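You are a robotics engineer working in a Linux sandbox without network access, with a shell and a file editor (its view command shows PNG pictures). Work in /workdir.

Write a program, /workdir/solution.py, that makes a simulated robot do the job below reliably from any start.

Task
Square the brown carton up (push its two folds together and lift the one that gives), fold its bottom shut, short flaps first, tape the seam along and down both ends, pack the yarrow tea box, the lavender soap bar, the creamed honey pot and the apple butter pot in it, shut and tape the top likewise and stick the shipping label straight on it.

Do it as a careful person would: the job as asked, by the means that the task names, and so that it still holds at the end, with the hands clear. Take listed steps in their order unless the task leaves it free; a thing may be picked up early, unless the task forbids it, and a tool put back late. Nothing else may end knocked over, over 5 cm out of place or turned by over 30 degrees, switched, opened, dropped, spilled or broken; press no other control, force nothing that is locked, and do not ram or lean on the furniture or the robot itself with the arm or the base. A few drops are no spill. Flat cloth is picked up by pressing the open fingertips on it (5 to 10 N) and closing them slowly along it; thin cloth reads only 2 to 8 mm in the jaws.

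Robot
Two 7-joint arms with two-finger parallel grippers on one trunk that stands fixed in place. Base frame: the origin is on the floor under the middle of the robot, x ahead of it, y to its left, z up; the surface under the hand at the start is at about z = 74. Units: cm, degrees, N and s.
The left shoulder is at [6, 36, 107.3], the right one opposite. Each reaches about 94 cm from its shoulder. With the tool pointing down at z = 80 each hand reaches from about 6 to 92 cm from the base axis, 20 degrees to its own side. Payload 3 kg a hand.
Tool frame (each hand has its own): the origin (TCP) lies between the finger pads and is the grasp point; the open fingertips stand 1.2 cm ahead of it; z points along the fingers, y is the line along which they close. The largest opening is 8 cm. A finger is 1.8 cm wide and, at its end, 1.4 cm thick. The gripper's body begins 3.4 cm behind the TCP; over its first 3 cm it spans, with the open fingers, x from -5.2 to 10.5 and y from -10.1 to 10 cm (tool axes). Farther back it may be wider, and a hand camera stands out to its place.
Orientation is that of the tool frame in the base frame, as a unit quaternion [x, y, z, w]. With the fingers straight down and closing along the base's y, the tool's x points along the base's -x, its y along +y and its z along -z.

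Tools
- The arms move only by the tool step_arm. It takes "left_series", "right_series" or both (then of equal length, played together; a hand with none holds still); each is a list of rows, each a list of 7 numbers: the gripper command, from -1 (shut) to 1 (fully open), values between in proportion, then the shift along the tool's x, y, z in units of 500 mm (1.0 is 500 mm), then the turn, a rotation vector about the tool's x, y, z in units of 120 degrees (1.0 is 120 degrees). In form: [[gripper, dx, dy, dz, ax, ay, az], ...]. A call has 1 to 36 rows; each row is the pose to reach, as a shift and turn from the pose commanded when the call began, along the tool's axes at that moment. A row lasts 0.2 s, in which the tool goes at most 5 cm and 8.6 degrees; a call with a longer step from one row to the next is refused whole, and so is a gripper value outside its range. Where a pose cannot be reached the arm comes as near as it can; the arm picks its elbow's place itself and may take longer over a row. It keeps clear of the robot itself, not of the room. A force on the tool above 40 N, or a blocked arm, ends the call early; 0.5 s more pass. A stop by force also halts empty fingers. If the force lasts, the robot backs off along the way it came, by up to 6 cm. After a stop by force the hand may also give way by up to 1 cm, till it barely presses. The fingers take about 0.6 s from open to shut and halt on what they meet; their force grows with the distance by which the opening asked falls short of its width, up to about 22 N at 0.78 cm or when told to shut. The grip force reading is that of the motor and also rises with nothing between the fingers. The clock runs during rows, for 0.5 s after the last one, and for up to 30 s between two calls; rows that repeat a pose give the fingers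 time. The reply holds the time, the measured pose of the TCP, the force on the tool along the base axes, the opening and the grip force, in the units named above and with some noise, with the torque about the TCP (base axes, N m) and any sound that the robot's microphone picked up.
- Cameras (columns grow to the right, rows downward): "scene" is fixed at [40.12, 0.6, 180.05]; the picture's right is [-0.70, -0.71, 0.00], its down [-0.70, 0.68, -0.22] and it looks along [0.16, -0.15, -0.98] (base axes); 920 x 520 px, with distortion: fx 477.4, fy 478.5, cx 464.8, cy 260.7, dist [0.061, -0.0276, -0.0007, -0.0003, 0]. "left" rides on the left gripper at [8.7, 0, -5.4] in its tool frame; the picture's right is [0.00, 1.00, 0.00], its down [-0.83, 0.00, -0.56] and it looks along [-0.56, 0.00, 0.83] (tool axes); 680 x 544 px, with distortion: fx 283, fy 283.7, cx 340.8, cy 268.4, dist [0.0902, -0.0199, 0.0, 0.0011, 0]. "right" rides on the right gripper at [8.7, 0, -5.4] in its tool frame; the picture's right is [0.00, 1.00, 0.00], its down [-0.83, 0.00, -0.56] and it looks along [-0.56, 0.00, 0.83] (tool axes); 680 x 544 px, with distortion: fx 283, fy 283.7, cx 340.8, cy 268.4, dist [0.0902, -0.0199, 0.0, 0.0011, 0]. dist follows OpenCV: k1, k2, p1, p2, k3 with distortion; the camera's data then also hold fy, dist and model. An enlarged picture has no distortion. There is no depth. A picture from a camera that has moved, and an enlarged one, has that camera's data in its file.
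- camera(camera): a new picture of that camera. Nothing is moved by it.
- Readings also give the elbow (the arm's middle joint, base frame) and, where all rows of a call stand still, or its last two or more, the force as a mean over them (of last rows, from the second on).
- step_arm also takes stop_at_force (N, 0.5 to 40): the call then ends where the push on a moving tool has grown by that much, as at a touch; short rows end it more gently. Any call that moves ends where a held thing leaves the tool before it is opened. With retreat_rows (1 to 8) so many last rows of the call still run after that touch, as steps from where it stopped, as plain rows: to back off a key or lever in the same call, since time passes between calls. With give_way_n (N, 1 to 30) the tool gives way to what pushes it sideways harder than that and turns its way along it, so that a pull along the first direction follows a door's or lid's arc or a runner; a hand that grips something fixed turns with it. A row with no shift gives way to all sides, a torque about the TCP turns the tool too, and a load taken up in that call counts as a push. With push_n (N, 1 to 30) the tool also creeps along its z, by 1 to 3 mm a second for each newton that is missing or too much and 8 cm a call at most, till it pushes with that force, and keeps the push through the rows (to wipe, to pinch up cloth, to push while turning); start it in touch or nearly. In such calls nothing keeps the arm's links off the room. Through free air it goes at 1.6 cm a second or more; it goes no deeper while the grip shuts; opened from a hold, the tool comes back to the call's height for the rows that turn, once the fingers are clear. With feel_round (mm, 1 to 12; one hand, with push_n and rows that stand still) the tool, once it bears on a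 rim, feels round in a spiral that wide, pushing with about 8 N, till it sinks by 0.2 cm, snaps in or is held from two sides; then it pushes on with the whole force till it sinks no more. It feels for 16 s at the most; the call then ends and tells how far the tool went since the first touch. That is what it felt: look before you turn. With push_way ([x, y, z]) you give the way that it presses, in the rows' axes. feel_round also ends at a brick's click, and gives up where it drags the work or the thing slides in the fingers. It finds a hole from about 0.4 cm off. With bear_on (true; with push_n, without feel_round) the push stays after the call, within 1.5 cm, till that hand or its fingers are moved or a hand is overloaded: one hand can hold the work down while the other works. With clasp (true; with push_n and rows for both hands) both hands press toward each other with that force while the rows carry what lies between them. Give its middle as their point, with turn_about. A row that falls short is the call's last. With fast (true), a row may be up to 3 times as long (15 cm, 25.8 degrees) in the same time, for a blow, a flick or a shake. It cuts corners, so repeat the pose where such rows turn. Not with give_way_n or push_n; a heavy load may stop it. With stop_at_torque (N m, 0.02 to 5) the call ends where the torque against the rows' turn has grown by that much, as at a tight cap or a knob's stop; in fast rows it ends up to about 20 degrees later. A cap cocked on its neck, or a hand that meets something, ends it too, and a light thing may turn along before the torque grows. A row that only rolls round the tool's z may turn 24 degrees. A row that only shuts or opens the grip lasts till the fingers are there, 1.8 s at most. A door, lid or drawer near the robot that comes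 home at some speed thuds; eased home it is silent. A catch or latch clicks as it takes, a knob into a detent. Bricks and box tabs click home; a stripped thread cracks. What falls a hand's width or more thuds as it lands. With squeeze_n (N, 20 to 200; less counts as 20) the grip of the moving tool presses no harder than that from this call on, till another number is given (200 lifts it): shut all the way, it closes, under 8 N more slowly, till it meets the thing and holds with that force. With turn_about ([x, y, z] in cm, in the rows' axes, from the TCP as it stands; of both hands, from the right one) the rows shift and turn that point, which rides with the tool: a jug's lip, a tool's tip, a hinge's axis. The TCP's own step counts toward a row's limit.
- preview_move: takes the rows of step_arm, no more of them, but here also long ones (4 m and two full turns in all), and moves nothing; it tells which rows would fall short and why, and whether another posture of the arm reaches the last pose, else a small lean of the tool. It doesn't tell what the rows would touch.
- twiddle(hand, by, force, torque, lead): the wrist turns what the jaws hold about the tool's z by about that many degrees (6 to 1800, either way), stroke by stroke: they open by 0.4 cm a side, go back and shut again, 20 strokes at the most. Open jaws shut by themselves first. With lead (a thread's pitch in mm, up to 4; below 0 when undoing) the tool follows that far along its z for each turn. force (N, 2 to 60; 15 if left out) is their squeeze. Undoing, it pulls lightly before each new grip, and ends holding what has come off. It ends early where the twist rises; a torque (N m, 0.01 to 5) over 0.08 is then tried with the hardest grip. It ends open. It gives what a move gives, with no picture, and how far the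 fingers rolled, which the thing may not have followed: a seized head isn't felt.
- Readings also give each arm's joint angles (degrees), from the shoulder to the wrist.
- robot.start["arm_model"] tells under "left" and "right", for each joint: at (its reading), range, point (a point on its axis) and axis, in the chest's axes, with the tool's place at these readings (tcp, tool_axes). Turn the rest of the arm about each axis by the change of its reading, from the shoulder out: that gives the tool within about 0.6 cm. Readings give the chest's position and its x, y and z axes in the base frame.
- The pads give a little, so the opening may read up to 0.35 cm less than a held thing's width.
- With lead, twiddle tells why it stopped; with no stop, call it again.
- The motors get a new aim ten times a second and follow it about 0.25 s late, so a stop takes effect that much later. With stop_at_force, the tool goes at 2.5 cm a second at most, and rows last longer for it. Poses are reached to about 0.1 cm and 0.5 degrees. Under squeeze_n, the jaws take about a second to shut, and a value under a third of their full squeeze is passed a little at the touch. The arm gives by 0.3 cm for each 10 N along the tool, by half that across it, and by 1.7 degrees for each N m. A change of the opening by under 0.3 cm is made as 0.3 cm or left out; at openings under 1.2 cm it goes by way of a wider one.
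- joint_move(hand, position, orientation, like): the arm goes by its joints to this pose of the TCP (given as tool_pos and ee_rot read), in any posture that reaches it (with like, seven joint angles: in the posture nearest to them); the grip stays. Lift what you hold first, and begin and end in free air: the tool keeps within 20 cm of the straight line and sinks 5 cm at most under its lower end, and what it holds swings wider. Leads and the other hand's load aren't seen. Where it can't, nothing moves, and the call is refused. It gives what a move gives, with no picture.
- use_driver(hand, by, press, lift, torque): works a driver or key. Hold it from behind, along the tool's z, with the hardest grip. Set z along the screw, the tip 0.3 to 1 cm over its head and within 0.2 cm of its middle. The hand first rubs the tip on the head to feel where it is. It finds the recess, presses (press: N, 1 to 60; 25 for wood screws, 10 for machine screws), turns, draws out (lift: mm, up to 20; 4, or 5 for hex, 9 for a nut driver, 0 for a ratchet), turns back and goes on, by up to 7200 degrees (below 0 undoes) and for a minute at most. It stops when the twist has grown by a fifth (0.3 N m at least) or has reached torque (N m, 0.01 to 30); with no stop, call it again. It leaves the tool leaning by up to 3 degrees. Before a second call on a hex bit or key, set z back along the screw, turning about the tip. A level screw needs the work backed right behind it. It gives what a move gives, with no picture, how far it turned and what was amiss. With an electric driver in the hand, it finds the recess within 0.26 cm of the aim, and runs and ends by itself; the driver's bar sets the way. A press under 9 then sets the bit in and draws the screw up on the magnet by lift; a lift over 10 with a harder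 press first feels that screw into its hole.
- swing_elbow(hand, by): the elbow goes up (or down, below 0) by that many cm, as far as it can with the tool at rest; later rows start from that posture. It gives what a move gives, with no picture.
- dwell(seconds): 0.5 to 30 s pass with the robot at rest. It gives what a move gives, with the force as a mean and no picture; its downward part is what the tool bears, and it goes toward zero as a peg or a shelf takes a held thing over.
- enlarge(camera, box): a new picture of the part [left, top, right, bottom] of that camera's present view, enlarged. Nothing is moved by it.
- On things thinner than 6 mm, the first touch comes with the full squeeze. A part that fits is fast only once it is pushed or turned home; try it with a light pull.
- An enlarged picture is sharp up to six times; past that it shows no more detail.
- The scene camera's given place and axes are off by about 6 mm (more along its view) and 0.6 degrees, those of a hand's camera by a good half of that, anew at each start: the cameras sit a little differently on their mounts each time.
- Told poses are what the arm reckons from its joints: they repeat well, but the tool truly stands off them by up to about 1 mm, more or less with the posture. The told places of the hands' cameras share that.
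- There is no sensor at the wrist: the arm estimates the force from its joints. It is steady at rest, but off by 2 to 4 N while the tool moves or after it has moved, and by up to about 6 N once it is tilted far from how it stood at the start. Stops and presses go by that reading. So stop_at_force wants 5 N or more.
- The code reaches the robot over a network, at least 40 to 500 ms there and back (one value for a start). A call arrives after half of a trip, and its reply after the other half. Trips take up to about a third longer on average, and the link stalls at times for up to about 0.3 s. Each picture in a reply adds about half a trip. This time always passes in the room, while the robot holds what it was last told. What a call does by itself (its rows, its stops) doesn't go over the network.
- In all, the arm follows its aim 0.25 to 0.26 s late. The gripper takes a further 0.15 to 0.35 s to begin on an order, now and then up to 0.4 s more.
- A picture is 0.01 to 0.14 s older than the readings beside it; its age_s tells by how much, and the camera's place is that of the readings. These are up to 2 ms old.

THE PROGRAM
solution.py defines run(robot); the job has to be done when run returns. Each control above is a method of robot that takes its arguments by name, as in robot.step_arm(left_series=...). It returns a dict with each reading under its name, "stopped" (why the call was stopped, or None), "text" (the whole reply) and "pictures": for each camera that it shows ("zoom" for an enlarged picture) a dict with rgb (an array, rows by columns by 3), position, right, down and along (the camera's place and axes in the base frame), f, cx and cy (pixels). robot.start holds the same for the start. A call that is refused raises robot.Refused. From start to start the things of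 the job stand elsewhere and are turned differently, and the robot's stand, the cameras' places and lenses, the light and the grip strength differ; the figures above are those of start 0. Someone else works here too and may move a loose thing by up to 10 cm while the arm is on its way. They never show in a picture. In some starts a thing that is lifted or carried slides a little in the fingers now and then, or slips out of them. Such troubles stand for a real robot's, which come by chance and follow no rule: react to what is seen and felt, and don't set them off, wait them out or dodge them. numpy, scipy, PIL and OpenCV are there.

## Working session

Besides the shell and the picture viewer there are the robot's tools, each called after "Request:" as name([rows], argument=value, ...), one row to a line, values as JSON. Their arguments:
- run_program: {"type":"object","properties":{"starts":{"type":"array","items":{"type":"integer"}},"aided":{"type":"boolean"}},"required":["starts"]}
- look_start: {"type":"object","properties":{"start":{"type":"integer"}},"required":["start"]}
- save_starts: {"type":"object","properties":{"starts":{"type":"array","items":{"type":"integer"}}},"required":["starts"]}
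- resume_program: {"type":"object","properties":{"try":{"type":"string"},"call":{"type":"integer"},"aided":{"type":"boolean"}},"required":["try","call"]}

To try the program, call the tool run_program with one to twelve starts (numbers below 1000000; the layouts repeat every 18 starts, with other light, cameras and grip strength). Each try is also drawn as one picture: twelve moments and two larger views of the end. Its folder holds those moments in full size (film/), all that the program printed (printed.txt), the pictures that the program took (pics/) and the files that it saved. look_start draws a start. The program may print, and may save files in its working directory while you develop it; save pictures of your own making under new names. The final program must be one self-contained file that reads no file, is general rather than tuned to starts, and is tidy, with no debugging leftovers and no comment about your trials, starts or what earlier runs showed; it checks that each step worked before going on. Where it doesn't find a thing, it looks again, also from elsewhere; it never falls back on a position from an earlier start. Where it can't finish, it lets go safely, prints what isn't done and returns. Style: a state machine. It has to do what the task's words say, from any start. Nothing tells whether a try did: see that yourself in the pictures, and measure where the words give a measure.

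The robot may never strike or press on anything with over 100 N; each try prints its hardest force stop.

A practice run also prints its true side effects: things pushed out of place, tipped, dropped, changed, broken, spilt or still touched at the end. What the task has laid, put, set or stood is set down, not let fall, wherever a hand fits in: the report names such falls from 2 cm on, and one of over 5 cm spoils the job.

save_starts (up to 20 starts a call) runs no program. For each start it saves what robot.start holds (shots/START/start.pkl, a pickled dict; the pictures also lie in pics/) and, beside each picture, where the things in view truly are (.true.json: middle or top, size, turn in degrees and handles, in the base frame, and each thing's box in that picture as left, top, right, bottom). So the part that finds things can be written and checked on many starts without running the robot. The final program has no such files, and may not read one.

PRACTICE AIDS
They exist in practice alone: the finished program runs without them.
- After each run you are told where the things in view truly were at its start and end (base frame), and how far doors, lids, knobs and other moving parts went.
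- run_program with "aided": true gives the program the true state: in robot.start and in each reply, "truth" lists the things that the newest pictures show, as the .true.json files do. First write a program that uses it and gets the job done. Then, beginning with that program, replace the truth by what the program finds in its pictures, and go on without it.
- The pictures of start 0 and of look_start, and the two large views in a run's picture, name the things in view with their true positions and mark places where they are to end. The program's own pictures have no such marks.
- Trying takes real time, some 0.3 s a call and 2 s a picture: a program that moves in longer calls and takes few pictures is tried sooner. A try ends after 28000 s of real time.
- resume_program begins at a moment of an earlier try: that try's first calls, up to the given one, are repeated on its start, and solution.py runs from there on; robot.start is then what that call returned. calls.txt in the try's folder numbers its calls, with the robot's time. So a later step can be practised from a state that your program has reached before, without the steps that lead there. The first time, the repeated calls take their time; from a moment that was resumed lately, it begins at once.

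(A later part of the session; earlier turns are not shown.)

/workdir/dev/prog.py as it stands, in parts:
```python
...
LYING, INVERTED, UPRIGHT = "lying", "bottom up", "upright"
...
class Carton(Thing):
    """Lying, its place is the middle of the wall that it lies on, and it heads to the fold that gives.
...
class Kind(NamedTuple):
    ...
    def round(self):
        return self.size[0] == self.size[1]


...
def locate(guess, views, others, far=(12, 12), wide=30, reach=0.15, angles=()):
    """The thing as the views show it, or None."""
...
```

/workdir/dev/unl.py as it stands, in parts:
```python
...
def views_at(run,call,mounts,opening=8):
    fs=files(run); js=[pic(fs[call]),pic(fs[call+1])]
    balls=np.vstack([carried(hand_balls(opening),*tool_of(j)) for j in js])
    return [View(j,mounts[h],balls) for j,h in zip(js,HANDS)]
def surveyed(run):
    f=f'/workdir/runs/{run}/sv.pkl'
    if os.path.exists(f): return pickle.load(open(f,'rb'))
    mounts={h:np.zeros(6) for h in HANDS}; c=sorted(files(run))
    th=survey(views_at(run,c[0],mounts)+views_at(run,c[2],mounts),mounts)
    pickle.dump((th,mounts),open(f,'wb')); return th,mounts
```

```bash
cd /workdir; sed -n 1,260p src/5_moves.py
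```

```text
# ------------------------------------------------------------------------------------ paths of the hands

FINGER_EDGE = np.array([-0.9, 0, 1.2])
HOVER = 14.0
CLASP_DEPTH = 7.4  # under the rim of the carton, when it stands bottom up

# Where the flaps spring back to after each move.
LONG_SPREAD = dict(right=-70, left=-70)
SHORT_SHUT = dict(far=89, near=89)
LONG_AJAR = dict(right=45, left=45)
ALL_SHUT = dict(right=90, far=90, left=90, near=90)


class Move(NamedTuple):
    """What both hands do, with this opening, to bring the carton from a start to a goal."""
    start: Carton
    goal: Carton
    opening: float
    legs: list
    touching: tuple = (CARTON,)

    def carton_balls(self):
        way = self.start.way_to(self.goal, 4, 12) if self.start.stance == self.goal.stance else []
        return np.vstack([where.balls() for where in way + [self.goal]])


def leaning(camera_side, lean):
    """The tool points down and leans away from its camera's side by this angle."""
    return frame(-Z * cos(lean) + camera_side * sin(lean), x=camera_side)


def drag_flat(carton, goal, lean, nearer):
    """Both hands press on the flat carton, so much nearer to their arms than is usual, and slide it to the goal."""
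    def pads(hand, where, height):
        spot = where.at(7.5 - (15 + nearer / 2) * SIDE[hand], -nearer, TABLE + 2 * CARD + height)
        return Pose.placing(TIP, spot, leaning(-SIDE[hand] * where.ahead, lean))

    legs = [both(lambda hand: [pads(hand, carton, HOVER + 2), pads(hand, carton, 2)]),
            both(lambda hand: [pads(hand, carton, -0.35)], 0.5),
            both(lambda hand: [pads(hand, where, -0.35) for where in carton.way_to(goal)], 1.5),
            both(lambda hand: [pads(hand, goal, 1.5)], 0.7),
            both(lambda hand: [pads(hand, goal, HOVER + 2)])]
    return Move(carton, goal, 5.2, legs)


def fold_stop(carton, shift=0.0, lean=0.0):
    """The left fingers stand against the fold that stays on the table, just clear of the table."""
    spot = carton.at(shift - LENGTH / 2 - 0.4, 0, TABLE + 0.4 + 1.6 * sin(lean))
    return Pose.placing(FINGER_EDGE, spot, leaning(-carton.ahead, -lean))


def push_folds(carton, harder=0.0):
    """The hands push the two folds together, and the right one lifts its fold until the carton gapes."""
    def fold(inward, height):
        return Pose.placing(FINGER_EDGE, carton.at(LENGTH / 2 + WIDTH + 0.4 - inward, 0, TABLE + 0.4 + height),
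                            leaning(carton.ahead, 6))

    def arc(angle, slack=0.0):
        return fold(1 + WIDTH * (1 - cos(angle)) - 0.35 * sin(angle) - slack, WIDTH * (sin(angle) - 0.035))

    stop, wide = fold_stop(carton), fold_stop(carton, -0.5)
    squeeze = [fold(inward + harder, height)
               for inward, height in ((1.5, 0), (1.9, 0.7), (2.3, 1.4), (2.7, 2.1), (3.0, 2.8))]
    rise = [arc(angle) for angle in steps(25, 60, 5)]
    sink = [arc(angle, 0.3) for angle in steps(55, 20, 5)] + [arc(20, 2)]
    legs = [Leg({LEFT: [wide.raised(HOVER + 6), wide.raised(2.5)], RIGHT: [fold(-0.5, HOVER + 6), fold(-0.5, 2.5)]}),
            Leg({LEFT: [wide, stop], RIGHT: [fold(-0.5, 0), fold(0, 0)]}, 0.8),
            Leg({LEFT: [stop] * len(squeeze), RIGHT: squeeze}, 0.25),
            Leg({LEFT: [stop] * len(rise), RIGHT: rise}, 0.8),
            Leg({LEFT: [stop] * len(sink), RIGHT: sink}, 1.5),
            Leg({LEFT: [wide.raised(2), wide.raised(HOVER + 6)], RIGHT: [sink[-1].raised(2), sink[-1].raised(HOVER)]})]
    return Move(carton, replace(carton, corner=15), 5.2, legs)


def square_up(carton, along, hold=10):
    """The right fingers cradle the lifted fold and lead it over, past square, so that it springs back to square.
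    The left hand pushes the carton so far along meanwhile, and holds it until its own friction does."""
    R = frame(-Z - 0.3 * carton.ahead, y=-carton.ahead)
    gape = min(carton.corner, 80)

    def shift(angle):
        return np.interp(angle, [gape + 4, max(60, gape + 8)], [0, along])

    def cradle(angle, outward, height):
        fold = carton.at(shift(angle) + LENGTH / 2 + WIDTH * cos(angle) + 0.3 + outward, 0,
                         TABLE + 2 * CARD + WIDTH * sin(angle) + height)
        return Pose.placing(np.array([0, -3.0, -0.6]), fold, R)

    def stop(angle):
        return fold_stop(carton, shift(angle), np.interp(angle, [47, 82], [0, 29]))

    wide, rise = stop(gape).moved(-0.5 * carton.ahead), steps(gape, 88, 4)
    aside = stop(88).moved(4 * Z - 4 * carton.ahead)
    clear = fold_stop(carton, -4).raised(HOVER + 6)
    over, free = steps(88, 134, 4), cradle(134, -0.3, -0.8)
    legs = [Leg({LEFT: [wide.raised(HOVER + 6), wide.raised(2.5)],
                 RIGHT: [cradle(gape, 1.2, HOVER + 2), cradle(gape, 1.2, 3)]}),
            Leg({LEFT: [wide, stop(gape)], RIGHT: [cradle(gape, 1.2, 0.2), cradle(gape, -0.5, 0.2)]}, 0.6),
            Leg({LEFT: [stop(angle) for angle in rise],
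                 RIGHT: [cradle(angle, -0.35, 0.15) for angle in rise]}, 1.0, swing=3),
            Leg({LEFT: [stop(88)], RIGHT: [cradle(88, -0.3, -0.9)]}, 0.3),
            Leg({LEFT: [aside, aside.raised(6), clear], RIGHT: [cradle(88, -0.3, -0.9)] * 3}, 2.5),
            Leg({LEFT: [clear] * len(over), RIGHT: [cradle(angle, -0.3, -0.8) for angle in over]}, 1.0, wait=hold),
            Leg({LEFT: [clear], RIGHT: [free.moved(10 * Z + 4 * carton.ahead)]}, 0.6),
            Leg({LEFT: [clear], RIGHT: [free.moved(22 * Z + 6 * carton.ahead)]})]
    return Move(carton, carton.put(carton.at(along, 0, 0), corner=92), 6, legs)


def roll(start, take, goal, put, half, angle, pitches):
    """The hands clasp two walls at the height `take`, lift the carton, roll it away from the robot about the line
    between them, and set it down at the height `put`. Start and goal are that line's middle, and head across it."""
    def clasp(hand, where, height, rolled, slack):
        pitch, inward = np.interp(rolled, [0, angle], pitches), -SIDE[hand] * where.aside
        up, edge = turn(where.aside, rolled) @ Z, 0.9 * np.clip(pitch / 3, -1, 1)
        wall = where.at(0, SIDE[hand] * (half + CARD + slack), height)
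        R = frame(inward * cos(pitch) - up * sin(pitch), x=-up)
        return Pose.placing(TIP - edge * X, wall + edge * up, R)

    def from_above(hand, where, height):
        """Begins with the camera on the carton, which it does not see while the hand is level and it hangs below."""
        level = clasp(hand, where, height + HOVER, 0, 4)
        return [Pose(level.p + 4 * Z, leaning(SIDE[hand] * where.aside, -45)), level]

    high = TABLE + 20
    return [both(lambda hand: [*from_above(hand, start, take), clasp(hand, start, take, 0, 2.5)]),
            both(lambda hand: [clasp(hand, start, take, 0, -0.7)], 0.5),
            both(lambda hand: [clasp(hand, start, high, 0, -0.7)], 1.0),
            both(lambda hand: [clasp(hand, where, high, 0, -0.7) for where in start.way_to(goal)], 1.0, 0, 3),
            both(lambda hand: [clasp(hand, goal, high, rolled, -0.7) for rolled in steps(0, angle, 6)], 1.0, 0, 4),
            both(lambda hand: [clasp(hand, goal, put + 1.5, angle, -0.7)], 1.5),
            both(lambda hand: [clasp(hand, goal, put, angle, -0.7)], 0.4),
            both(lambda hand: [clasp(hand, goal, put, angle, 2)], 1.0),
            both(lambda hand: [clasp(hand, goal, put + 18, angle, 5)] if angle else from_above(hand, goal, put)[::-1])]


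def stand_up(carton, goal):
    """The lying carton is clasped by its short walls and stood on its top flaps."""
    up_the_wall = 12.0
    start = Thing(*carton.at(up_the_wall * cos(carton.corner), 0, 0)[:2], carton.yaw + 90)
    end = Thing(*goal.at(0, WIDTH / 2 - up_the_wall, 0)[:2], goal.yaw - 90)
    take, put = TABLE + CARD + up_the_wall * sin(carton.corner), TABLE + FLAP + WALL / 2 + 0.05
    return Move(carton, goal, 6, roll(start, take, end, put, LENGTH / 2, 90, (6, 0)))


def turn_over(carton, site):
    """The carton is clasped by its long walls and stood on its taped bottom."""
    goal, take, put = replace(site, stance=UPRIGHT), carton.rim - CLASP_DEPTH, TABLE + CARD + CLASP_DEPTH + 0.05
    return Move(carton, goal, OPEN, roll(carton, take, goal, put, WIDTH / 2, 180, (13, -13)))


def shift_inverted(carton, site):
    """The carton is clasped by its long walls and set on the site, still bottom up."""
    goal, height = carton.put(site.place, yaw=site.yaw), carton.rim - CLASP_DEPTH
    return Move(carton, goal, OPEN, roll(carton, height, goal, height + 0.05, WIDTH / 2, 0, (13, 13)))


def shove(carton, aside, hand):
    """One hand slides the open carton sideways, with its fingers against the inside of a long wall."""
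    out, goal = np.sign(aside) * carton.aside, carton.put(carton.at(0, aside, 0))

    def fingers(where, slack):
        spot = where.at(0, 0, carton.rim - 2.2) + (WIDTH / 2 - slack) * out
        return Pose.placing(FINGER_EDGE, spot, leaning(-out, -10))

    legs = [Leg({hand: [fingers(carton, 1.5).raised(HOVER + 4), fingers(carton, 1.5).raised(4)]}),
            Leg({hand: [fingers(carton, 1.5), fingers(goal, -0.1), fingers(goal, 1.5)]}, 0.8),
            Leg({hand: [fingers(goal, 1.5).raised(HOVER + 4)]})]
    return Move(carton, goal, OPEN, legs)


def on_flap(hinge, out, angle, reach, lean, face=1, slack=0.0):
    """The fingertips on the outer (1) or inner (-1) face of a flap, this far from its hinge."""
    way, normal = Z * cos(angle) - out * sin(angle), out * cos(angle) + Z * sin(angle)
    tip = hinge + reach * way + face * normal * (CARD / 2 + slack + 0.9 * abs(cos(angle + lean)))
    return Pose.placing(TIP, tip, leaning(out, -lean))


def long_hinge(carton, hand):
    return carton.at(0, SIDE[hand] * (WIDTH + CARD) / 2, carton.rim), SIDE[hand] * carton.aside


def spread_long_flaps(carton, site, right_lean=15):
    """The hands bring the carton to the site by its long flaps, and bend these out of the way from inside.
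    The carton lags behind their turn, so they turn a little farther. With less lean the right hand reaches farther."""
    def inside(hand, where, angle, slack=0.0):
        lean = right_lean if hand == RIGHT and angle >= -40 else 15
        return on_flap(*long_hinge(where, hand), angle, 6.0, lean, -1, slack)

    def entry(hand):
        return inside(hand, carton, np.clip(carton.left if hand == LEFT else carton.right, -35, 25), 1.5)

    goal = carton.put(site.place, yaw=site.yaw, **LONG_SPREAD)
    beyond = replace(goal, yaw=goal.yaw + np.clip((goal.yaw - carton.yaw) / 5, -7, 7))
    legs = [both(lambda hand: [entry(hand).raised(HOVER), entry(hand).raised(3)]),
            both(lambda hand: [entry(hand)] + [inside(hand, carton, angle) for angle in (-35, -40)], 1.2),
            both(lambda hand: [inside(hand, where, -40) for where in carton.way_to(beyond)], 1.5, 0.5, 4),
            both(lambda hand: [inside(hand, goal, angle) for angle in steps(-40, -120, 6)], 1.6, 5, 4),
            both(lambda hand: [inside(hand, goal, angle) for angle in steps(-110, -50, 10)], 1.6),
            both(lambda hand: [inside(hand, goal, -50).raised(HOVER)])]
    return Move(carton, goal, OPEN, legs)


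def fold_short_flaps(carton, hold=8):
    """The hands fold the short flaps far past shut, so that they spring back to shut."""
    def outside(hand, angle, slack=0.0):
        end = SIDE[hand] * np.sign(carton.yaw)
        hinge = carton.at(end * (LENGTH + CARD) / 2, 0, carton.rim - CARD)
        return on_flap(hinge, end * carton.ahead, angle, np.interp(angle, [100, 150], [4.6, 3.6]),
                       np.interp(angle, [100, 140], [12, 5]), 1, slack)

    first = min(carton.far, carton.near, 60)
    legs = [both(lambda hand: [outside(hand, first, 1.8).raised(HOVER), outside(hand, first, 1.8).raised(4)]),
            both(lambda hand: [outside(hand, first, 1.8)], 2),
            both(lambda hand: [outside(hand, angle) for angle in steps(first, 155, 8)], 1.6, hold),
            both(lambda hand: [outside(hand, angle) for angle in steps(155, 60, 10)], 1.6),
            both(lambda hand: [outside(hand, 60).raised(HOVER)])]
    return Move(carton, replace(carton, **SHORT_SHUT), OPEN, legs)


def fold_long_flaps(carton, site, hold=18):
    """The hands raise the long flaps by their edges, bring the carton to the site by them and hold them shut.
    While the flaps lean out the fingers stay upright, or they would wedge the light carton off the table."""
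    def outside(hand, where, angle, slack=0.0):
        hinge, out = long_hinge(where, hand)
        lean, reach = np.interp(angle, [-15, 5, 30, 80], [0, 22, 22, 30]), np.interp(angle, [-30, 0], [7.0, 6.5])
        if angle > -lean:
            return on_flap(hinge, out, angle, reach, lean, 1, slack)
        R = leaning(out, -lean)
        edge = hinge + FLAP * (Z * cos(angle) - out * sin(angle))
        return Pose.placing(TIP, edge + R @ [1.08 + slack, 0, FLAP - reach], R)

    first = float(np.clip(min(carton.left, carton.right) - 5, -75, -10))
    goal = carton.put(site.place, yaw=site.yaw, **LONG_AJAR)
    legs = [both(lambda hand: [outside(hand, carton, first, 1.5).raised(height) for height in (HOVER + 2, 4)]),
            both(lambda hand: [outside(hand, carton, first, 1.5)], 2),
            both(lambda hand: [outside(hand, carton, angle) for angle in steps(first, 0, 7)], 1.2),
            both(lambda hand: [outside(hand, where, 0) for where in carton.way_to(goal)], 1.5, 0, 4),
            both(lambda hand: [outside(hand, goal, angle) for angle in steps(0, 92, 7.5)], 1.0, hold),
            both(lambda hand: [outside(hand, goal, angle) for angle in steps(80, 30, 10)], 1.6),
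            both(lambda hand: [outside(hand, goal, 30).raised(HOVER)])]
    return Move(carton, goal, OPEN, legs)


def on_lid(carton, ahead, aside, height, R):
    return Pose.placing(TIP, carton.at(ahead, aside, carton.lid + height), R)


# The gun is taken with the tool pitched; its weight then turns it until its handle rests on the hand's camera.
GUN_GRASP, GUN_PITCH, GUN_REST, GUN_JAWS = -3.7, 15.0, 19.0, 4.4
ROLLER = np.array([-17.8 * cos(GUN_REST), -3.05, 17.8 * sin(GUN_REST)])
GUN_BALLS = np.array([(-7.4 * cos(GUN_REST), 2.45, 7.4 * sin(GUN_REST), 6.0), (*ROLLER, 2.0)])


def fetch_gun(gun, home, carton=None):
    """Gives the legs to reach for the gun, to lift it, to lay it in its home and to leave it.
    Only for a carton is it lifted high, and then well away from the bench's end."""
    take, put = (Pose(where.on_handle(GUN_GRASP), leaning(-where.ahead, -GUN_PITCH)) for where in (gun, home))
    way_up = [put.raised(6)]
    if carton:
        inward = put.moved(np.clip((carton.y - home.y - 26) / 2, 0, 12) * Y)
```

```bash
cd /workdir; sed -n 1,175p src/2_things.py; ls; ls -d tries/081* 2>/dev/null | head -20
```

```text
# -------------------------------------------------------------------------------- shapes of the things

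LENGTH, WIDTH, WALL, FLAP, CARD, TAPE = 24.0, 17.0, 10.1, 8.6, 0.35, 4.8
LYING, INVERTED, UPRIGHT = "lying", "bottom up", "upright"


@dataclass(frozen=True)
class Thing:
    x: float
    y: float
    yaw: float
    FITTED, ANGLES = ("x", "y", "yaw"), ()
    PLAIN = 0.5  # the mean merit of its edges in a picture that shows it

    @property
    def place(self):
        return np.array([self.x, self.y, 0.0])

    @property
    def ahead(self):
        return heading(self.yaw)

    @property
    def aside(self):
        return heading(self.yaw + 90)

    def at(self, ahead, aside, z):
        return self.place + ahead * self.ahead + aside * self.aside + z * Z

    def spots(self, aheads, asides, z):
        return np.array([self.at(ahead, aside, z) for ahead, aside in product(aheads, asides)])

    def shapes(self):
        """The blocks whose edges show in a picture."""
        return self.blocks()

    def edges(self):
        return tuple(map(np.vstack, zip(*(block.edges() for block in self.shapes()))))

    def toward(self, goal, share):
        return replace(self, **{name: getattr(self, name) + share * (getattr(goal, name) - getattr(self, name))
                                for name in ("x", "y", "yaw")})

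    def way_to(self, goal, step=1.5, swing=4):
        count = max(np.linalg.norm(goal.place - self.place) / step, abs(goal.yaw - self.yaw) / swing, 1)
        return [self.toward(goal, share) for share in steps(0, 1, 1 / count)]

    def put(self, place, **changes):
        return replace(self, x=place[0], y=place[1], **changes)

    def balls(self, radius=0.0):
        """Balls along its edges."""
        points = self.edges()[0]
        return np.c_[points, np.full(len(points), radius)]

    def aside_to(self, other):
        return (other.place - self.place) @ self.aside

    def is_near(self, other, far, wide, period=180):
        return np.linalg.norm(self.place - other.place) < far and abs(wrap(self.yaw - other.yaw, period)) < wide


@dataclass(frozen=True)
class Carton(Thing):
    """Lying, its place is the middle of the wall that it lies on, and it heads to the fold that gives.
    Standing, its place is its middle, and it heads along the seam, away from the robot.
    The four upper flaps are at 0 in line with their walls and at 90 when shut."""
    stance: str = LYING
    corner: float = 2.0
    right: float = 0.0
    far: float = 0.0
    left: float = 0.0
    near: float = 0.0
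    sealed: bool = False
    PLAIN = 0.33

    @property
    def ANGLES(self):
        return ("corner",) if self.sealed or self.stance == LYING else ("corner", "right", "far", "left", "near")

    def variants(self, name):
        """The carton with one of its angles at each value that it can have."""
        spans = {"corner": (2, 122, 4) if self.stance == LYING else (75, 105, 5),
                 "right": (-78, 60, 6), "left": (-78, 60, 6)}
        return [replace(self, **{name: angle}) for angle in steps(*spans.get(name, (-78, 108, 6)))]

    def lines_up_with(self, site):
        """Whether it stands as near the site as pushes on its long flaps can bring it."""
        return abs(self.aside_to(site)) < 3 and abs(self.yaw - site.yaw) < 8

    @property
    def is_spread(self):
        return max(self.left, self.right) < -45

    def tint(self):
        if self.sealed:
            return "orange", self.spots(steps(-10.5, 10.5, 3), (-1.2, 0), self.lid)
        return "brown", np.array([block.centre for block in self.blocks()])

    @property
    def rim(self):
        return TABLE + WALL + (FLAP if self.stance == INVERTED else 0.2)

    @property
    def lid(self):
        return self.rim + CARD / 2

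    def blocks(self):
        if self.sealed:
            body = Block.standing(self.place, self.yaw, (LENGTH + 2 * CARD, WIDTH + 2 * CARD, self.rim - TABLE))
            return [body._replace(axes=np.column_stack([self.ahead, heading(self.yaw + self.corner), Z])),
                    Block.standing(self.place, self.yaw, (LENGTH, TAPE, 0.06), self.lid - 0.06)]
        one, two, up = (self.ahead, Z, -self.aside) if self.stance == LYING else (self.ahead, self.aside, Z)
        long, short = LENGTH * one, WIDTH * (cos(self.corner) * one + sin(self.corner) * two)
        first = self.at(0, 0, TABLE + CARD) if self.stance == LYING else self.at(0, 0, self.rim - WALL / 2) - short / 2
        folds = first - long / 2 + np.array([0 * long, long, long + short, short])
        panels = []
        for i, angle in enumerate((self.right, self.far, self.left, self.near)):
            span = folds[(i + 1) % 4] - folds[i]
            along, half, high = unit(span), np.linalg.norm(span) / 2, WALL / 2 - CARD * (i % 2)
            out = np.cross(along, up)
            middle = folds[i] + span / 2 + out * CARD / 2
            panels.append(Block(middle, np.column_stack([along, up, out]), np.array([half, WALL / 2, CARD / 2])))
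            for end, bend in ((1, angle), (-1, 90 * (self.stance == UPRIGHT))):
                way = end * up * cos(bend) - out * sin(bend)
                face = end * up * sin(bend) + out * cos(bend)
                hinge = middle + end * high * up - out * CARD / 2
                panels.append(Block(hinge + way * FLAP / 2 + face * CARD / 2, np.column_stack([along, way, face]),
                                    np.array([half - 0.35, FLAP / 2, CARD / 2])))
        return panels


class Kind(NamedTuple):
    """One of the goods: its looks, how it is held, and its place in the carton."""
    size: tuple
    colour: str
    depth: float        # of the grasp under its top
    off_centre: float   # of the grasp, toward the hand's camera
    lean: float         # of the hand, which keeps its camera off the carton's wall
    aside: float        # of its place from the carton's middle
    rests_on: str = ""

    @property
    def round(self):
        return self.size[0] == self.size[1]


TEA, SOAP, HONEY, APPLE = "yarrow tea box", "lavender soap bar", "creamed honey pot", "apple butter pot"
KINDS = {
    TEA: Kind((9.5, 5.2, 3.6), "green", 0.8, 3.0, 15, 3.3),
    SOAP: Kind((8.0, 5.0, 2.6), "purple", 0.7, 2.3, 15, 3.5, TEA),
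    HONEY: Kind((5.4, 5.4, 4.1), "yellow", 0.5, 0.0, 19, -5.0),
    APPLE: Kind((5.4, 5.4, 4.1), "red", 0.8, 0.0, 19, -5.0, HONEY),
}
CARTON, GUN, FEEDER, LEAFLET, BENCH = "carton", "tape gun", "label feeder", "leaflet", "bench"


@dataclass(frozen=True)
class Good(Thing):
    name: str
    foot: float = TABLE

    @property
    def kind(self):
        return KINDS[self.name]

    @property
    def FITTED(self):
        return ("x", "y") if self.kind.round else Thing.FITTED

    @property
    def top(self):
        return self.foot + self.kind.size[2]

    def blocks(self):
dev
pics
runs
shots
solution.py
src
start0
versions
```

```bash
cd /workdir; sed -n 260,360p src/5_moves.py; ls runs | tail -15; cat dev/pics.py; cat runs/081_start1095/printed.txt; sed -n 165,235p runs/081_start1095/calls.txt | cut -c1-200
```

```text
        inward = put.moved(np.clip((carton.y - home.y - 26) / 2, 0, 12) * Y)
        way_up = [inward.raised(6), inward.raised(carton.lid + 11 - TABLE)]
    return ([Leg({RIGHT: [take.raised(HOVER), take.raised(4)]}), Leg({RIGHT: [take]}, 0.5)],
            [Leg({RIGHT: [take.raised(4)]}, 1.0), Leg({RIGHT: way_up}, 2.5, swing=5)],
            [Leg({RIGHT: way_up[::-1] + [put.raised(4)]}, 2.5, swing=5), Leg({RIGHT: [put]}, 0.4)],
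            [Leg({RIGHT: [put.raised(4)]}, 1.5), Leg({RIGHT: [put.raised(HOVER + 6)]})])


def tip_gun(gun, turned, lean):
    """The gun on its edge is taken by its roll and leant toward the bench's middle, so that it comes to lie on a side.
    Gives the legs to reach for it, to lean it and to leave it."""
    way = np.sign(gun.aside[1]) * gun.aside
    take = Pose.placing(3.2 * Z, gun.blocks()[1].centre, leaning(-heading(gun.yaw + turned), lean))
    foot = gun.at(0, 0, TABLE) + 2.6 * way
    turns = [turn(np.cross(Z, way), angle) for angle in steps(0, 48, 8)]
    leant = [Pose(foot + R @ (take.p - foot) + 0.3 * Z, R @ take.R) for R in turns]
    off = leant[-1].moved(-6 * leant[-1].R[:, 2])
    return ([Leg({RIGHT: [take.raised(HOVER), take.raised(4)]}), Leg({RIGHT: [take]}, 0.5)],
            [Leg({RIGHT: leant}, 1.0, swing=4)],
            [Leg({RIGHT: [off]}, 0.6), Leg({RIGHT: [off.raised(HOVER)]})])


def flip_gun(gun, goal, side, way_round):
    """The gun is lifted by its handle's end until it hangs, swung so that it leans the other way, and laid down with
    its roller dragging. The roller is on the camera's side first (1) or last (-1). Gives legs as `fetch_gun` does."""
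    grasp, length, sweep = -13.4, 28.6, way_round * ((way_round * (goal.yaw - gun.yaw) + 180) % 360)

    def hand(place, share):
        return Pose(place, leaning(side * heading(gun.yaw + share * sweep), side * 25 * (1 - 2 * share)))

    def laying(lean, drag):
        ahead, up = length * (1 - sin(lean)) + 2.9 * cos(lean) + drag, length * cos(lean) + 2.9 * (sin(lean) - 1)
        return hand(goal.on_handle(grasp) + ahead * goal.ahead + up * Z, 1)

    take, put = hand(gun.on_handle(grasp) + 0.3 * Z, 0), laying(90, 0)
    hanging = np.array([(0, 2.5, 17, 8), (0, -3, 25, 4)])
    sink = [laying(lean, (90 - lean) / 20) for lean in steps(22, 85, 7)]
    lifted, above = take.moved((length + 2) * Z + 0.4 * (put.p - take.p)), laying(22, 9).raised(2.5)
    over = [hand(lifted.p + share * (above.p - lifted.p), share) for share in steps(0, 1, 0.125)]
    return ([Leg({RIGHT: [take.raised(HOVER), take.raised(4)]}), Leg({RIGHT: [take]}, 0.5)],
            [Leg({RIGHT: [lifted]}, 1.0), Leg({RIGHT: over}, 1.5, swing=4, load=(hanging,))],
            [Leg({RIGHT: sink}, 1.0), Leg({RIGHT: [put]}, 0.4)],
            [Leg({RIGHT: [put.raised(4)]}, 1.5), Leg({RIGHT: [put.raised(HOVER + 6)]})])


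class Taping(NamedTuple):
    hover: list
    to_far_end: list
    to_lid: list
    far_half: list
    to_near_end: list
    on_near_end: list
    down_near_end: list
    cuts: list
    leave: list


def tape_seam(carton, shift=0):
    """The left fingers straddle the seam and hold both flaps down, while the gun goes up the far end and over the lid.
    Then they move to the left flap to steady the carton, and the gun goes down the near end and tips to cut the tape.
    The gun's path is shifted by what its roller has felt."""
    def gun(ahead, height, lean):
        R = turn(carton.aside, -lean) @ frame(carton.aside * cos(GUN_REST) - Z * sin(GUN_REST), x=Z)
        return Pose.placing(ROLLER, carton.at(ahead, 0, carton.lid + height) + shift, R)

    def straddle(height):
        return on_lid(carton, -9, 0, 0.5 + height, leaning(-carton.ahead, -22))

    def steady(height):
        return on_lid(carton, 6, 6, 0.6 + height, leaning(carton.aside, -28))

    def leg(left, right, step, swing=3):
        count = max(len(left), len(right))
        right = [gun(*stop) for stop in right]
        poses = {LEFT: left * (count // len(left)), RIGHT: right * (count // len(right))}
        return Leg(poses, step, swing=swing, load=(GUN_BALLS,))

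    above, halfway, past, end = (15, 6, 15), (3.5, 1.15, 13), (-5, 1.15, 25), (-13.25, -4.25)
    holding, steadying = [straddle(-1.2)], [steady(-0.8)]
    far_corner = [(12.7, -2, 12), (12.7, -0.1, 12), (12.9, 0.9, 12),
                  (12.4, 1.35, 15), (11.7, 1.3, 15), (11.5, 1.15, 15)]
    near_corner = [(-9, 1.15, 40), (-12.2, 1.2, 50), (-14.0, 0.9, 50), (-14.0, -0.6, 50)]
    aside = [straddle(7).moved(17 * carton.aside), steady(6).moved(9 * carton.aside - 6 * carton.ahead)]
    return Taping([leg([straddle(HOVER + 2)], [(15, 10, 15)], 3, 5)],
                  [leg([straddle(7)], [above], 3),
                   leg([straddle(0.5), straddle(-0.3), *holding], [above], 0.5),
                   leg(holding, [(15, 0, 12), (14.7, -5.2, 12)], 2),
                   leg(holding, [(12.8, -5.2, 12)], 0.5)],
                  [leg(holding, far_corner, 0.5)],
                  [leg(holding, [halfway], 0.5), leg([straddle(4)], [halfway], 1), leg(aside, [halfway], 4, 8)],
                  [leg([steady(3).moved(3 * carton.aside)], [past], 0.6),
                   leg([steady(0.5), *steadying], [past], 0.4),
                   leg(steadying, near_corner, 0.5, 2)],
                  [leg(steadying, [(-13.4, -0.8, 50)], 0.3)],
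                  [leg(steadying, [(-13.25, -1, 50), (*end, 50)], 0.5)],
                  [leg(steadying, [(*end, lean)], 0.5, 2) for lean in (35, 29, 23)],
                  [leg([*steadying, steady(4)], [(-16, -5, 35)], 0.8),
                   leg([steady(HOVER).moved(6 * carton.aside)], [(-16, 7, 25)], 3)])


def whole_taping(carton, gun, home):
080_start1055
080_start1060
080_start1061
081_start1045
081_start1055
081_start1081
081_start1082
081_start1083
081_start1085
081_start1086
081_start1091
081_start1092
081_start1093
081_start1094
081_start1095
# montage of an unlogged run's pictures by call number: pics.py RUN call call ...
import sys,glob,cv2,json,numpy as np
def files(run):
    d=f'/workdir/runs/{run}/'; calls=[l.split() for l in open(d+'calls.txt')]
    cams=[int(c[0]) for c in calls if c[3]=='camera']
    return dict(zip(cams,sorted(glob.glob(d+'pics/*.png'))[3:]))
if __name__=='__main__':
    ims=[]; run=None
    for a in sys.argv[1:]:
        if not a.isdigit(): run=a; continue
        f=files(run)[int(a)]; im=cv2.resize(cv2.imread(f),(510,408)); cv2.putText(im,f'{run[-4:]} {a}',(5,20),0,.6,(0,255,255),2); ims.append(im)
        j=json.load(open(f[:-3]+'json')); print(run,a,j['position'],j['along'])
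    while len(ims)%3: ims.append(0*ims[0])
    cv2.imwrite('/workdir/dev/m0.jpg',np.vstack([np.hstack(ims[i:i+3]) for i in range(0,len(ims),3)]))
make_room: the creamed honey pot is in the way
make_room: the creamed honey pot is in the way
make_room: the carton is in the way
make_room: the apple butter pot is in the way
make_room: the yarrow tea box is in the way
spread: the arm stopped: stopped in row 13 (right hand): the force on the tool passed its limit at 40 N (the readings are from after the stop); the commanded pose is now the measured one
Not done: shutting and taping its bottom
Not done: packing the yarrow tea box
Not done: packing the lavender soap bar
Not done: packing the creamed honey pot
Not done: packing the apple butter pot
Not done: shutting and taping its top
Not done: sticking the label on straight
165 376.3 s joint_move
166 378.6 s joint_move
167 380.7 s joint_move
168 380.7 s camera
169 380.9 s camera
170 389.7 s step_arm
171 397.5 s step_arm
172 400.7 s step_arm
173 400.8 s camera
174 400.9 s camera
175 404.0 s step_arm
176 406.3 s joint_move
177 408.4 s joint_move
178 411.4 s joint_move
179 413.9 s joint_move
180 414.0 s camera
181 414.1 s camera
182 420.3 s step_arm
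183 421.4 s dwell
184 424.4 s step_arm
185 427.0 s step_arm
186 432.2 s step_arm
187 434.3 s joint_move
188 436.4 s joint_move
189 438.1 s joint_move
190 440.5 s joint_move
191 442.7 s joint_move
192 444.0 s joint_move
193 444.1 s camera
194 444.2 s camera
195 446.9 s joint_move
196 449.1 s joint_move
197 449.2 s camera
198 449.3 s camera
199 465.4 s joint_move
200 467.6 s joint_move
201 467.7 s camera
202 467.8 s camera
203 471.4 s joint_move
204 471.6 s camera
205 471.8 s camera
206 480.4 s joint_move
207 483.4 s joint_move
208 486.1 s joint_move
209 486.2 s camera
210 486.3 s camera
211 491.9 s step_arm
212 493.0 s dwell
213 497.3 s step_arm
214 502.9 s dwell
215 505.8 s step_arm
216 505.9 s camera
217 506.0 s camera
218 510.4 s joint_move
219 511.6 s joint_move
220 511.7 s camera
221 511.8 s camera
222 517.5 s step_arm
223 518.5 s dwell
224 522.7 s step_arm
225 528.3 s dwell
226 531.1 s step_arm
227 531.1 s camera
228 531.3 s camera
229 535.7 s joint_move
230 537.0 s joint_move
231 537.1 s camera
232 537.2 s camera
233 542.8 s step_arm
234 543.9 s dwell
235 548.0 s step_arm
```

```bash
cd /workdir/dev; python3 pics.py 081_start1095 173 180 209 216 220 227; cat unl.py
```

```text
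081_start1095 173 [59.05, 11.33, 105.72] [0.4752, -0.8799, -0.0034]
081_start1095 180 [45.52, -10.98, 116.84] [0.7497, -0.0786, -0.6571]
081_start1095 209 [50.53, -10.06, 117.38] [0.7185, -0.2299, -0.6565]
081_start1095 216 [41.93, -1.58, 115.3] [0.6577, -0.3808, -0.6499]
081_start1095 220 [53.16, -7.13, 117.34] [0.6524, -0.377, -0.6575]
081_start1095 227 [41.97, -1.55, 115.23] [0.6581, -0.3796, -0.6503]
# views of unlogged runs
import sys,json,pickle,os; sys.path.insert(0,'/workdir/dev')
from looks import *
from pics import files
def pic(f):
    j=json.load(open(f[:-3]+'json')); j['rgb']=cv2.imread(f)[...,::-1]; return j
def tool_of(j):
    A=np.column_stack([j['right'],j['down'],j['along']]); C=np.array([[0,1,0],[-.8290,0,-.5592],[-.5592,0,.8290]]).T
    R=A@C.T; return np.array(j['position'])-R@[8.7,0,-5.4],R
def views_at(run,call,mounts,opening=8):
    fs=files(run); js=[pic(fs[call]),pic(fs[call+1])]
    balls=np.vstack([carried(hand_balls(opening),*tool_of(j)) for j in js])
    return [View(j,mounts[h],balls) for j,h in zip(js,HANDS)]
def surveyed(run):
    f=f'/workdir/runs/{run}/sv.pkl'
    if os.path.exists(f): return pickle.load(open(f,'rb'))
    mounts={h:np.zeros(6) for h in HANDS}; c=sorted(files(run))
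    th=survey(views_at(run,c[0],mounts)+views_at(run,c[2],mounts),mounts)
    pickle.dump((th,mounts),open(f,'wb')); return th,mounts
```

View /workdir/dev/m0.jpg

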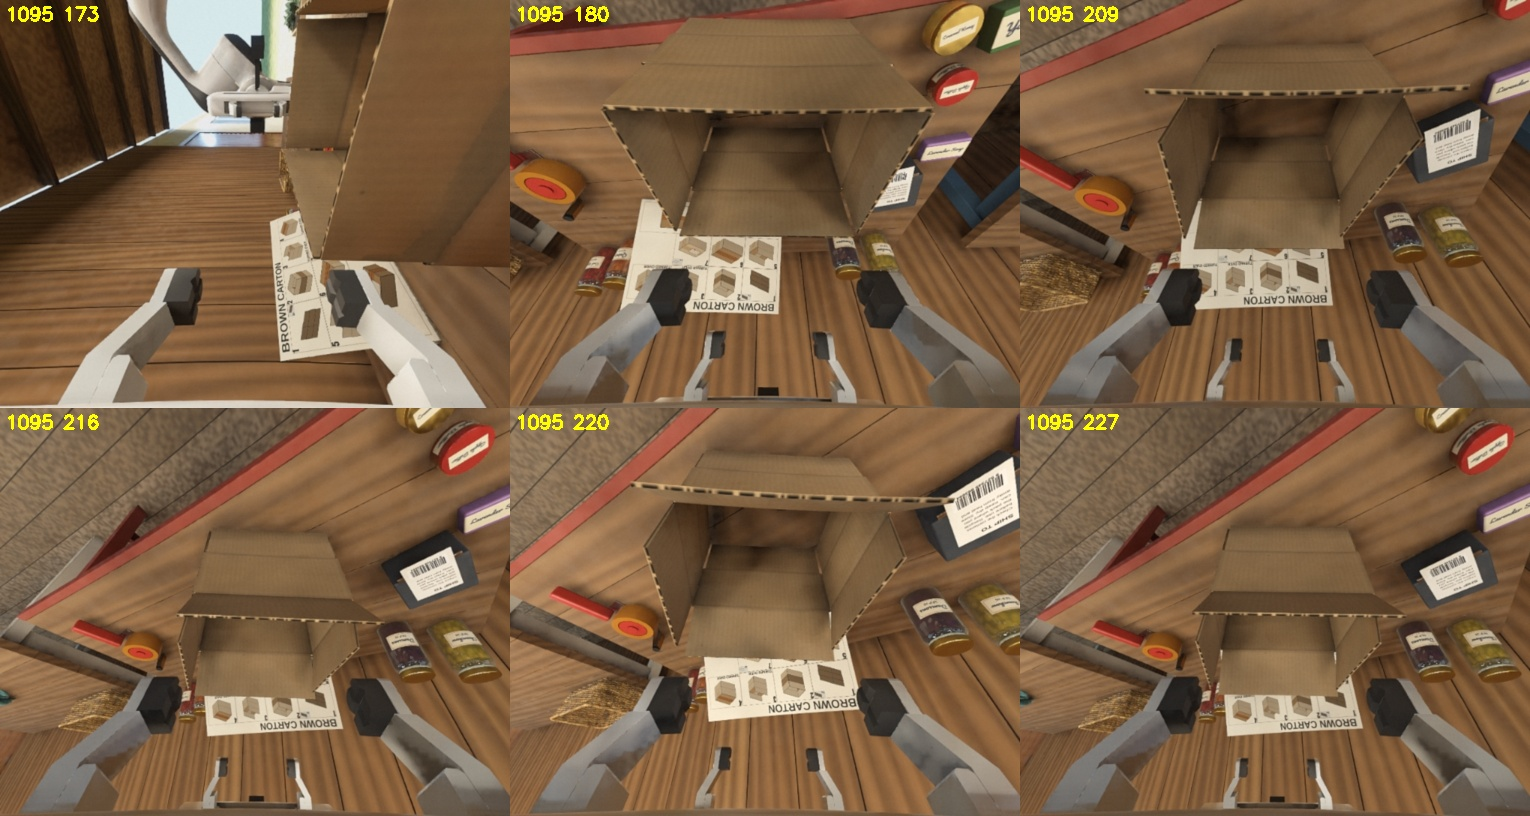

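```bash
cd /workdir/dev; cat > q1.py <<'EOF'
from unl import *
import prog
from prog import *
run='081_start1095'
th,m=surveyed(run)
print({k:(round(v.x,1),round(v.y,1),round(v.yaw)) for k,v in th.items()})
def show(c): return None if c is None else {k:(round(v,1) if isinstance(v,float) else v) for k,v in c.__dict__.items()}
for call,g in ((173,Carton(62,-13,78,INVERTED,90)),(180,Carton(62,-13,78,INVERTED,90)),(209,Carton(70,-16,60,INVERTED,90,right=-25,left=-25)),(216,Carton(70,-16,60,INVERTED,90,right=-25,left=-25))):
    v=views_at(run,call,m)
    print(call,show(locate(g,v,[],angles=g.ANGLES)))
EOF
timeout 200 python3 q1.py; sed -n 1,200p ../src/4_arms.py
```

```text
{'leaflet': (np.float64(93.9), np.float64(-32.2), -12), 'tape gun': (np.float64(75.4), np.float64(-69.5), 10), 'label feeder': (np.float64(84.1), np.float64(13.4), 14), 'yarrow tea box': (np.float64(78.4), np.float64(-0.3), 59), 'lavender soap bar': (np.float64(89.3), np.float64(-5.1), -85), 'apple butter pot': (np.float64(63.4), np.float64(22.1), 0), 'creamed honey pot': (np.float64(68.5), np.float64(6.1), 0), 'carton': (np.float64(64.5), np.float64(-17.6), -88), 'bench': (np.float64(51.7), np.float64(29.7), 0)}
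173 {'x': np.float64(61.6), 'y': np.float64(-12.7), 'yaw': np.float64(84.0), 'stance': 'bottom up', 'corner': np.float64(89.5), 'right': np.float64(-1.4), 'far': np.float64(0.9), 'left': np.float64(0.1), 'near': np.float64(-0.1), 'sealed': False}
180 {'x': np.float64(61.6), 'y': np.float64(-13.0), 'yaw': np.float64(83.8), 'stance': 'bottom up', 'corner': np.float64(90.1), 'right': np.float64(-1.5), 'far': np.float64(0.5), 'left': np.float64(0.6), 'near': np.float64(0.1), 'sealed': False}
209 {'x': np.float64(68.5), 'y': np.float64(-16.5), 'yaw': np.float64(72.5), 'stance': 'bottom up', 'corner': np.float64(83.6), 'right': np.float64(-17.2), 'far': np.float64(8.3), 'left': np.float64(-24.7), 'near': np.float64(3.4), 'sealed': False}
216 {'x': np.float64(70.0), 'y': np.float64(-16.7), 'yaw': np.float64(56.0), 'stance': 'bottom up', 'corner': np.float64(86.2), 'right': np.float64(-17.3), 'far': np.float64(11.8), 'left': np.float64(-29.5), 'near': np.float64(-0.7), 'sealed': False}
# ---------------------------------------------------------------------------------------------- arms

TIP = np.array([0, 0, 1.2])
OPEN, SHUT = 8.0, 0.0

# Balls (x, y, z, radius) in the tool's frame that cover the gripper's body and camera, and the link behind it.
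HAND_BALLS = np.array([(0, y, -5.3, 1.9) for y in np.linspace(-8.3, 8.3, 9)]
                      + [(0, y, -8.0, 3.0) for y in np.linspace(-7, 7, 5)]
                      + [(-3.6, 0, -6.5, 2.2), (9.3, 0, -6.8, 2.1), (5.5, 0, -8.2, 1.8)]
                      + [(0, 0, -13, 4.6), (-4.5, 4.5, -14.2, 3.4), (0, 0, -17.5, 5.0), (0, 0, -22, 5.0)])
LINK_RADII = np.array([8, 7, 6.5, 6.5, 6.5, 6.5, 6.5, 6.5, 6, 6, 6, 6.5, 6, 6])


def hand_balls(opening, load=()):
    fingers = [(0, side * (opening / 2 + out), z, radius)
               for side in (1, -1) for out, z, radius in ((0.7, 0.3, 0.9), (1.0, -1.2, 1.1), (1.4, -2.6, 1.4))]
    return np.vstack([HAND_BALLS, fingers, *load])


def carried(balls, p, R):
    """Balls of the tool's frame in the base frame, for each of the poses."""
    centres = p[..., None, :] + balls[:, :3] @ np.swapaxes(R, -1, -2)
    return np.concatenate([centres, np.broadcast_to(balls[:, 3:], centres.shape[:-1] + (1,))], -1)


def room(balls, blocks):
    """The least gap between each set of balls and the blocks."""
    gaps = [(block.distance(balls[..., :3]) - balls[..., 3]).min(-1) for block in blocks]
    return np.min(gaps, 0) if gaps else np.full(balls.shape[:-2], 99.0)


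def gap(one, two):
    """The least gap between sets of balls."""
    a, b = one[..., :3], two[..., :3]
    square = (a * a).sum(-1)[..., :, None] + (b * b).sum(-1)[..., None, :] - 2 * a @ np.swapaxes(b, -1, -2)
    return (np.sqrt(np.maximum(square, 0)) - one[..., :, None, 3] - two[..., None, :, 3]).min((-1, -2))


class Arm:
    """The kinematics of one arm. Postures are joint angles in radians, and come in batches."""
    NATURAL = np.radians([0, 15, 0, 110, 0, 55, -45])
    STRETCHED = np.radians(40)

    def __init__(self, model, chest, chest_axes):
        self.at = np.radians(model["at"])
        self.low, self.high = np.radians(model["range"]).T
        self.low[3] = max(self.low[3], self.STRETCHED)
        self.points = np.array(model["point"]) @ chest_axes + chest
        self.axes = unit(np.array(model["axis"]) @ chest_axes)
        self.tool = Pose(np.array(model["tcp"]) @ chest_axes + chest, (np.array(model["tool_axes"]) @ chest_axes).T)
        self.cross = np.array([np.cross(np.eye(3), axis) for axis in self.axes])

    def forward(self, q):
        """The tool's place and axes, and a point on each joint's axis with that axis."""
        R, t = np.broadcast_to(np.eye(3), q.shape[:-1] + (3, 3)), 0
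        points, axes = [], []
        for i, K in enumerate(self.cross):
            points.append(R @ self.points[i] + t)
            axes.append(R @ self.axes[i])
            angle = (q[..., i] - self.at[i])[..., None, None]
            R = R @ (np.eye(3) + np.sin(angle) * K + (1 - np.cos(angle)) * (K @ K))
            t = points[i] - R @ self.points[i]
        return R @ self.tool.p + t, R @ self.tool.R, np.stack(points, -2), np.stack(axes, -2)

    def pose(self, q):
        return Pose(*self.forward(q)[:2])

    def solve(self, pose, q, rounds):
        """Moves each posture to the pose by the least turn of its joints, as the robot does; tells which got there."""
        for done in range(rounds + 1):
            p, R, points, axes = self.forward(q)
            miss = np.hstack([(pose.p - p) / 30, Rotation.from_matrix(pose.R @ np.swapaxes(R, 1, 2)).as_rotvec()])
            size = np.linalg.norm(miss, axis=1)
            if done == rounds or size.max() < 1e-3:
                return q, size < 4e-3
            lever = np.concatenate([np.cross(axes, p[:, None] - points) / 30, axes], 2)
            damped = np.swapaxes(lever, 1, 2) @ lever + 1e-3 * np.eye(6)
            change = (lever @ np.linalg.solve(damped, miss[..., None]))[..., 0]
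            change *= np.minimum(1, 0.4 / (np.abs(change).max(1, keepdims=True) + 1e-9))
            q = np.clip(q + change, self.low + 0.04, self.high - 0.04)

    def postures(self, pose, now):
        """A spread of postures that reach the pose."""
        spread = np.random.default_rng(0).normal(size=(90, 7)) * [0.8, 0.4, 0.8, 0.3, 0.8, 0.6, 1.6]
        q, there = self.solve(pose, np.clip(np.vstack([now, self.NATURAL + spread]), self.low, self.high), 25)
        distinct = []
        for posture in q[there]:
            if all(np.abs(posture - other).max() > 0.2 for other in distinct):
                distinct.append(posture)
        return np.reshape(distinct, (-1, 7))

    def follow(self, poses, q):
        """The courses of the postures that can follow the poses to the end."""
        course = q[:, None]
        for pose in poses:
            if len(course):
                q, there = self.solve(pose, course[:, -1], 5)
                course = np.concatenate([course, q[:, None]], 1)[there]
        return course[:, 1:]

    def margin(self, q):
        return np.degrees(np.minimum(q - self.low, self.high - q).min(-1))

    def balls(self, q, hand):
        """The balls that cover the arm's links, and those of the hand."""
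        p, R, points, axes = self.forward(q)
        shoulder, upper, elbow, wrist = (points[..., i, :] for i in (0, 2, 3, 5))
        forearm = axes[..., 4, :] * np.sign((axes[..., 4, :] * (wrist - elbow)).sum(-1, keepdims=True))
        centres = np.stack([shoulder - 14 * Z, shoulder,
                            *(shoulder + share * (upper - shoulder) for share in (0.28, 0.55, 0.82)),
                            elbow - 4 * axes[..., 3, :], elbow + 4 * axes[..., 3, :],
                            *(wrist - back * forearm for back in (30, 23, 16, 9, 2)),
                            wrist - 5 * axes[..., 5, :], wrist + 5 * axes[..., 5, :]], -2)
        links = np.concatenate([centres, np.broadcast_to(LINK_RADII[:, None], centres.shape[:-1] + (1,))], -1)
        return links, carried(hand, p, R)


@dataclass
class Leg:
    """A stretch of a move: the poses for each hand that takes part, the pace in cm a row, a wait at its end,
    the pace in degrees a row, and balls that cover what the right hand holds."""
    poses: dict
    step: float = 4.5
    wait: float = 0.0
    swing: float = 8.0
    load: tuple = ()


def both(poses_of, *pace):
    return Leg({hand: list(poses_of(hand)) for hand in HANDS}, *pace)


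def rows_of(start, leg, step, swing):
    """The leg's poses, filled in so that the hands keep time with each other."""
    rows, last = {hand: [] for hand in leg.poses}, start
    for poses in zip(*leg.poses.values()):
        goal = dict(zip(leg.poses, poses))
        count = max(last[hand].rows_to(goal[hand], step, swing) for hand in goal)
        for hand in goal:
            rows[hand] += [last[hand].toward(goal[hand], (k + 1) / count) for k in range(count)]
        last = goal
    return rows


def paths_of(legs, step):
    """The poses of the hands through all the legs; a hand waits where a leg leaves it out."""
    last = {hand: poses[0] for leg in legs[::-1] for hand, poses in leg.poses.items()}
    paths = {hand: [] for hand in last}
    for leg in legs:
        rows = rows_of(last, leg, step, 2.4 * step)
        for hand in paths:
            paths[hand] += rows.get(hand, [last[hand]] * len(next(iter(rows.values()))))
            last[hand] = paths[hand][-1]
    return paths


def swept(legs, opening):
    """The balls that cover the grippers and their loads all along the legs."""
    last, balls = {hand: poses[0] for leg in legs[::-1] for hand, poses in leg.poses.items()}, []
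    for leg in legs:
        for hand, poses in rows_of(last, leg, 2.5, 6).items():
            last[hand] = poses[-1]
            own = hand_balls(opening, leg.load * (hand == RIGHT))
            balls.append(carried(own, *map(np.array, zip(*poses))).reshape(-1, 4))
    return np.vstack(balls)


class Plan(NamedTuple):
    cost: float
    postures: dict


class Rig:
    """Moves the arms and keeps them clear of each other and of the things in the room."""

    def __init__(self, robot, things):
        self.robot, self.things, self.reading = robot, things, robot.start
        chest, axes = np.array(self.reading["chest position"]), np.array(self.reading["chest axes"])
        self.arms = {hand: Arm(self.reading["arm_model"][hand], chest, axes) for hand in HANDS}
        self.aim = {hand: self.pose(hand) for hand in HANDS}
        self.opening = {hand: OPEN for hand in HANDS}
        self.load, self.held = dict.fromkeys(HANDS, ()), {}
        self.sounds, self.trail = "", []

    def pose(self, hand):
        axes = Rotation.from_quat(self.reading[hand + "_ee_rot"]).as_matrix()
        return Pose(np.array(self.reading[hand + "_tool_pos"]), axes)

    def posture(self, hand):
        return np.radians(self.reading[hand + "_joint angles"])

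    def force(self, hand):
        return np.array(self.reading[hand + "_ft_force"])

    def give(self, hand, point):
        """How far a point of the tool is pushed off its aim."""
        pose, aim = self.pose(hand), self.aim[hand]
        return pose.p - aim.p + (pose.R - aim.R) @ point

    def width(self, hand):
```

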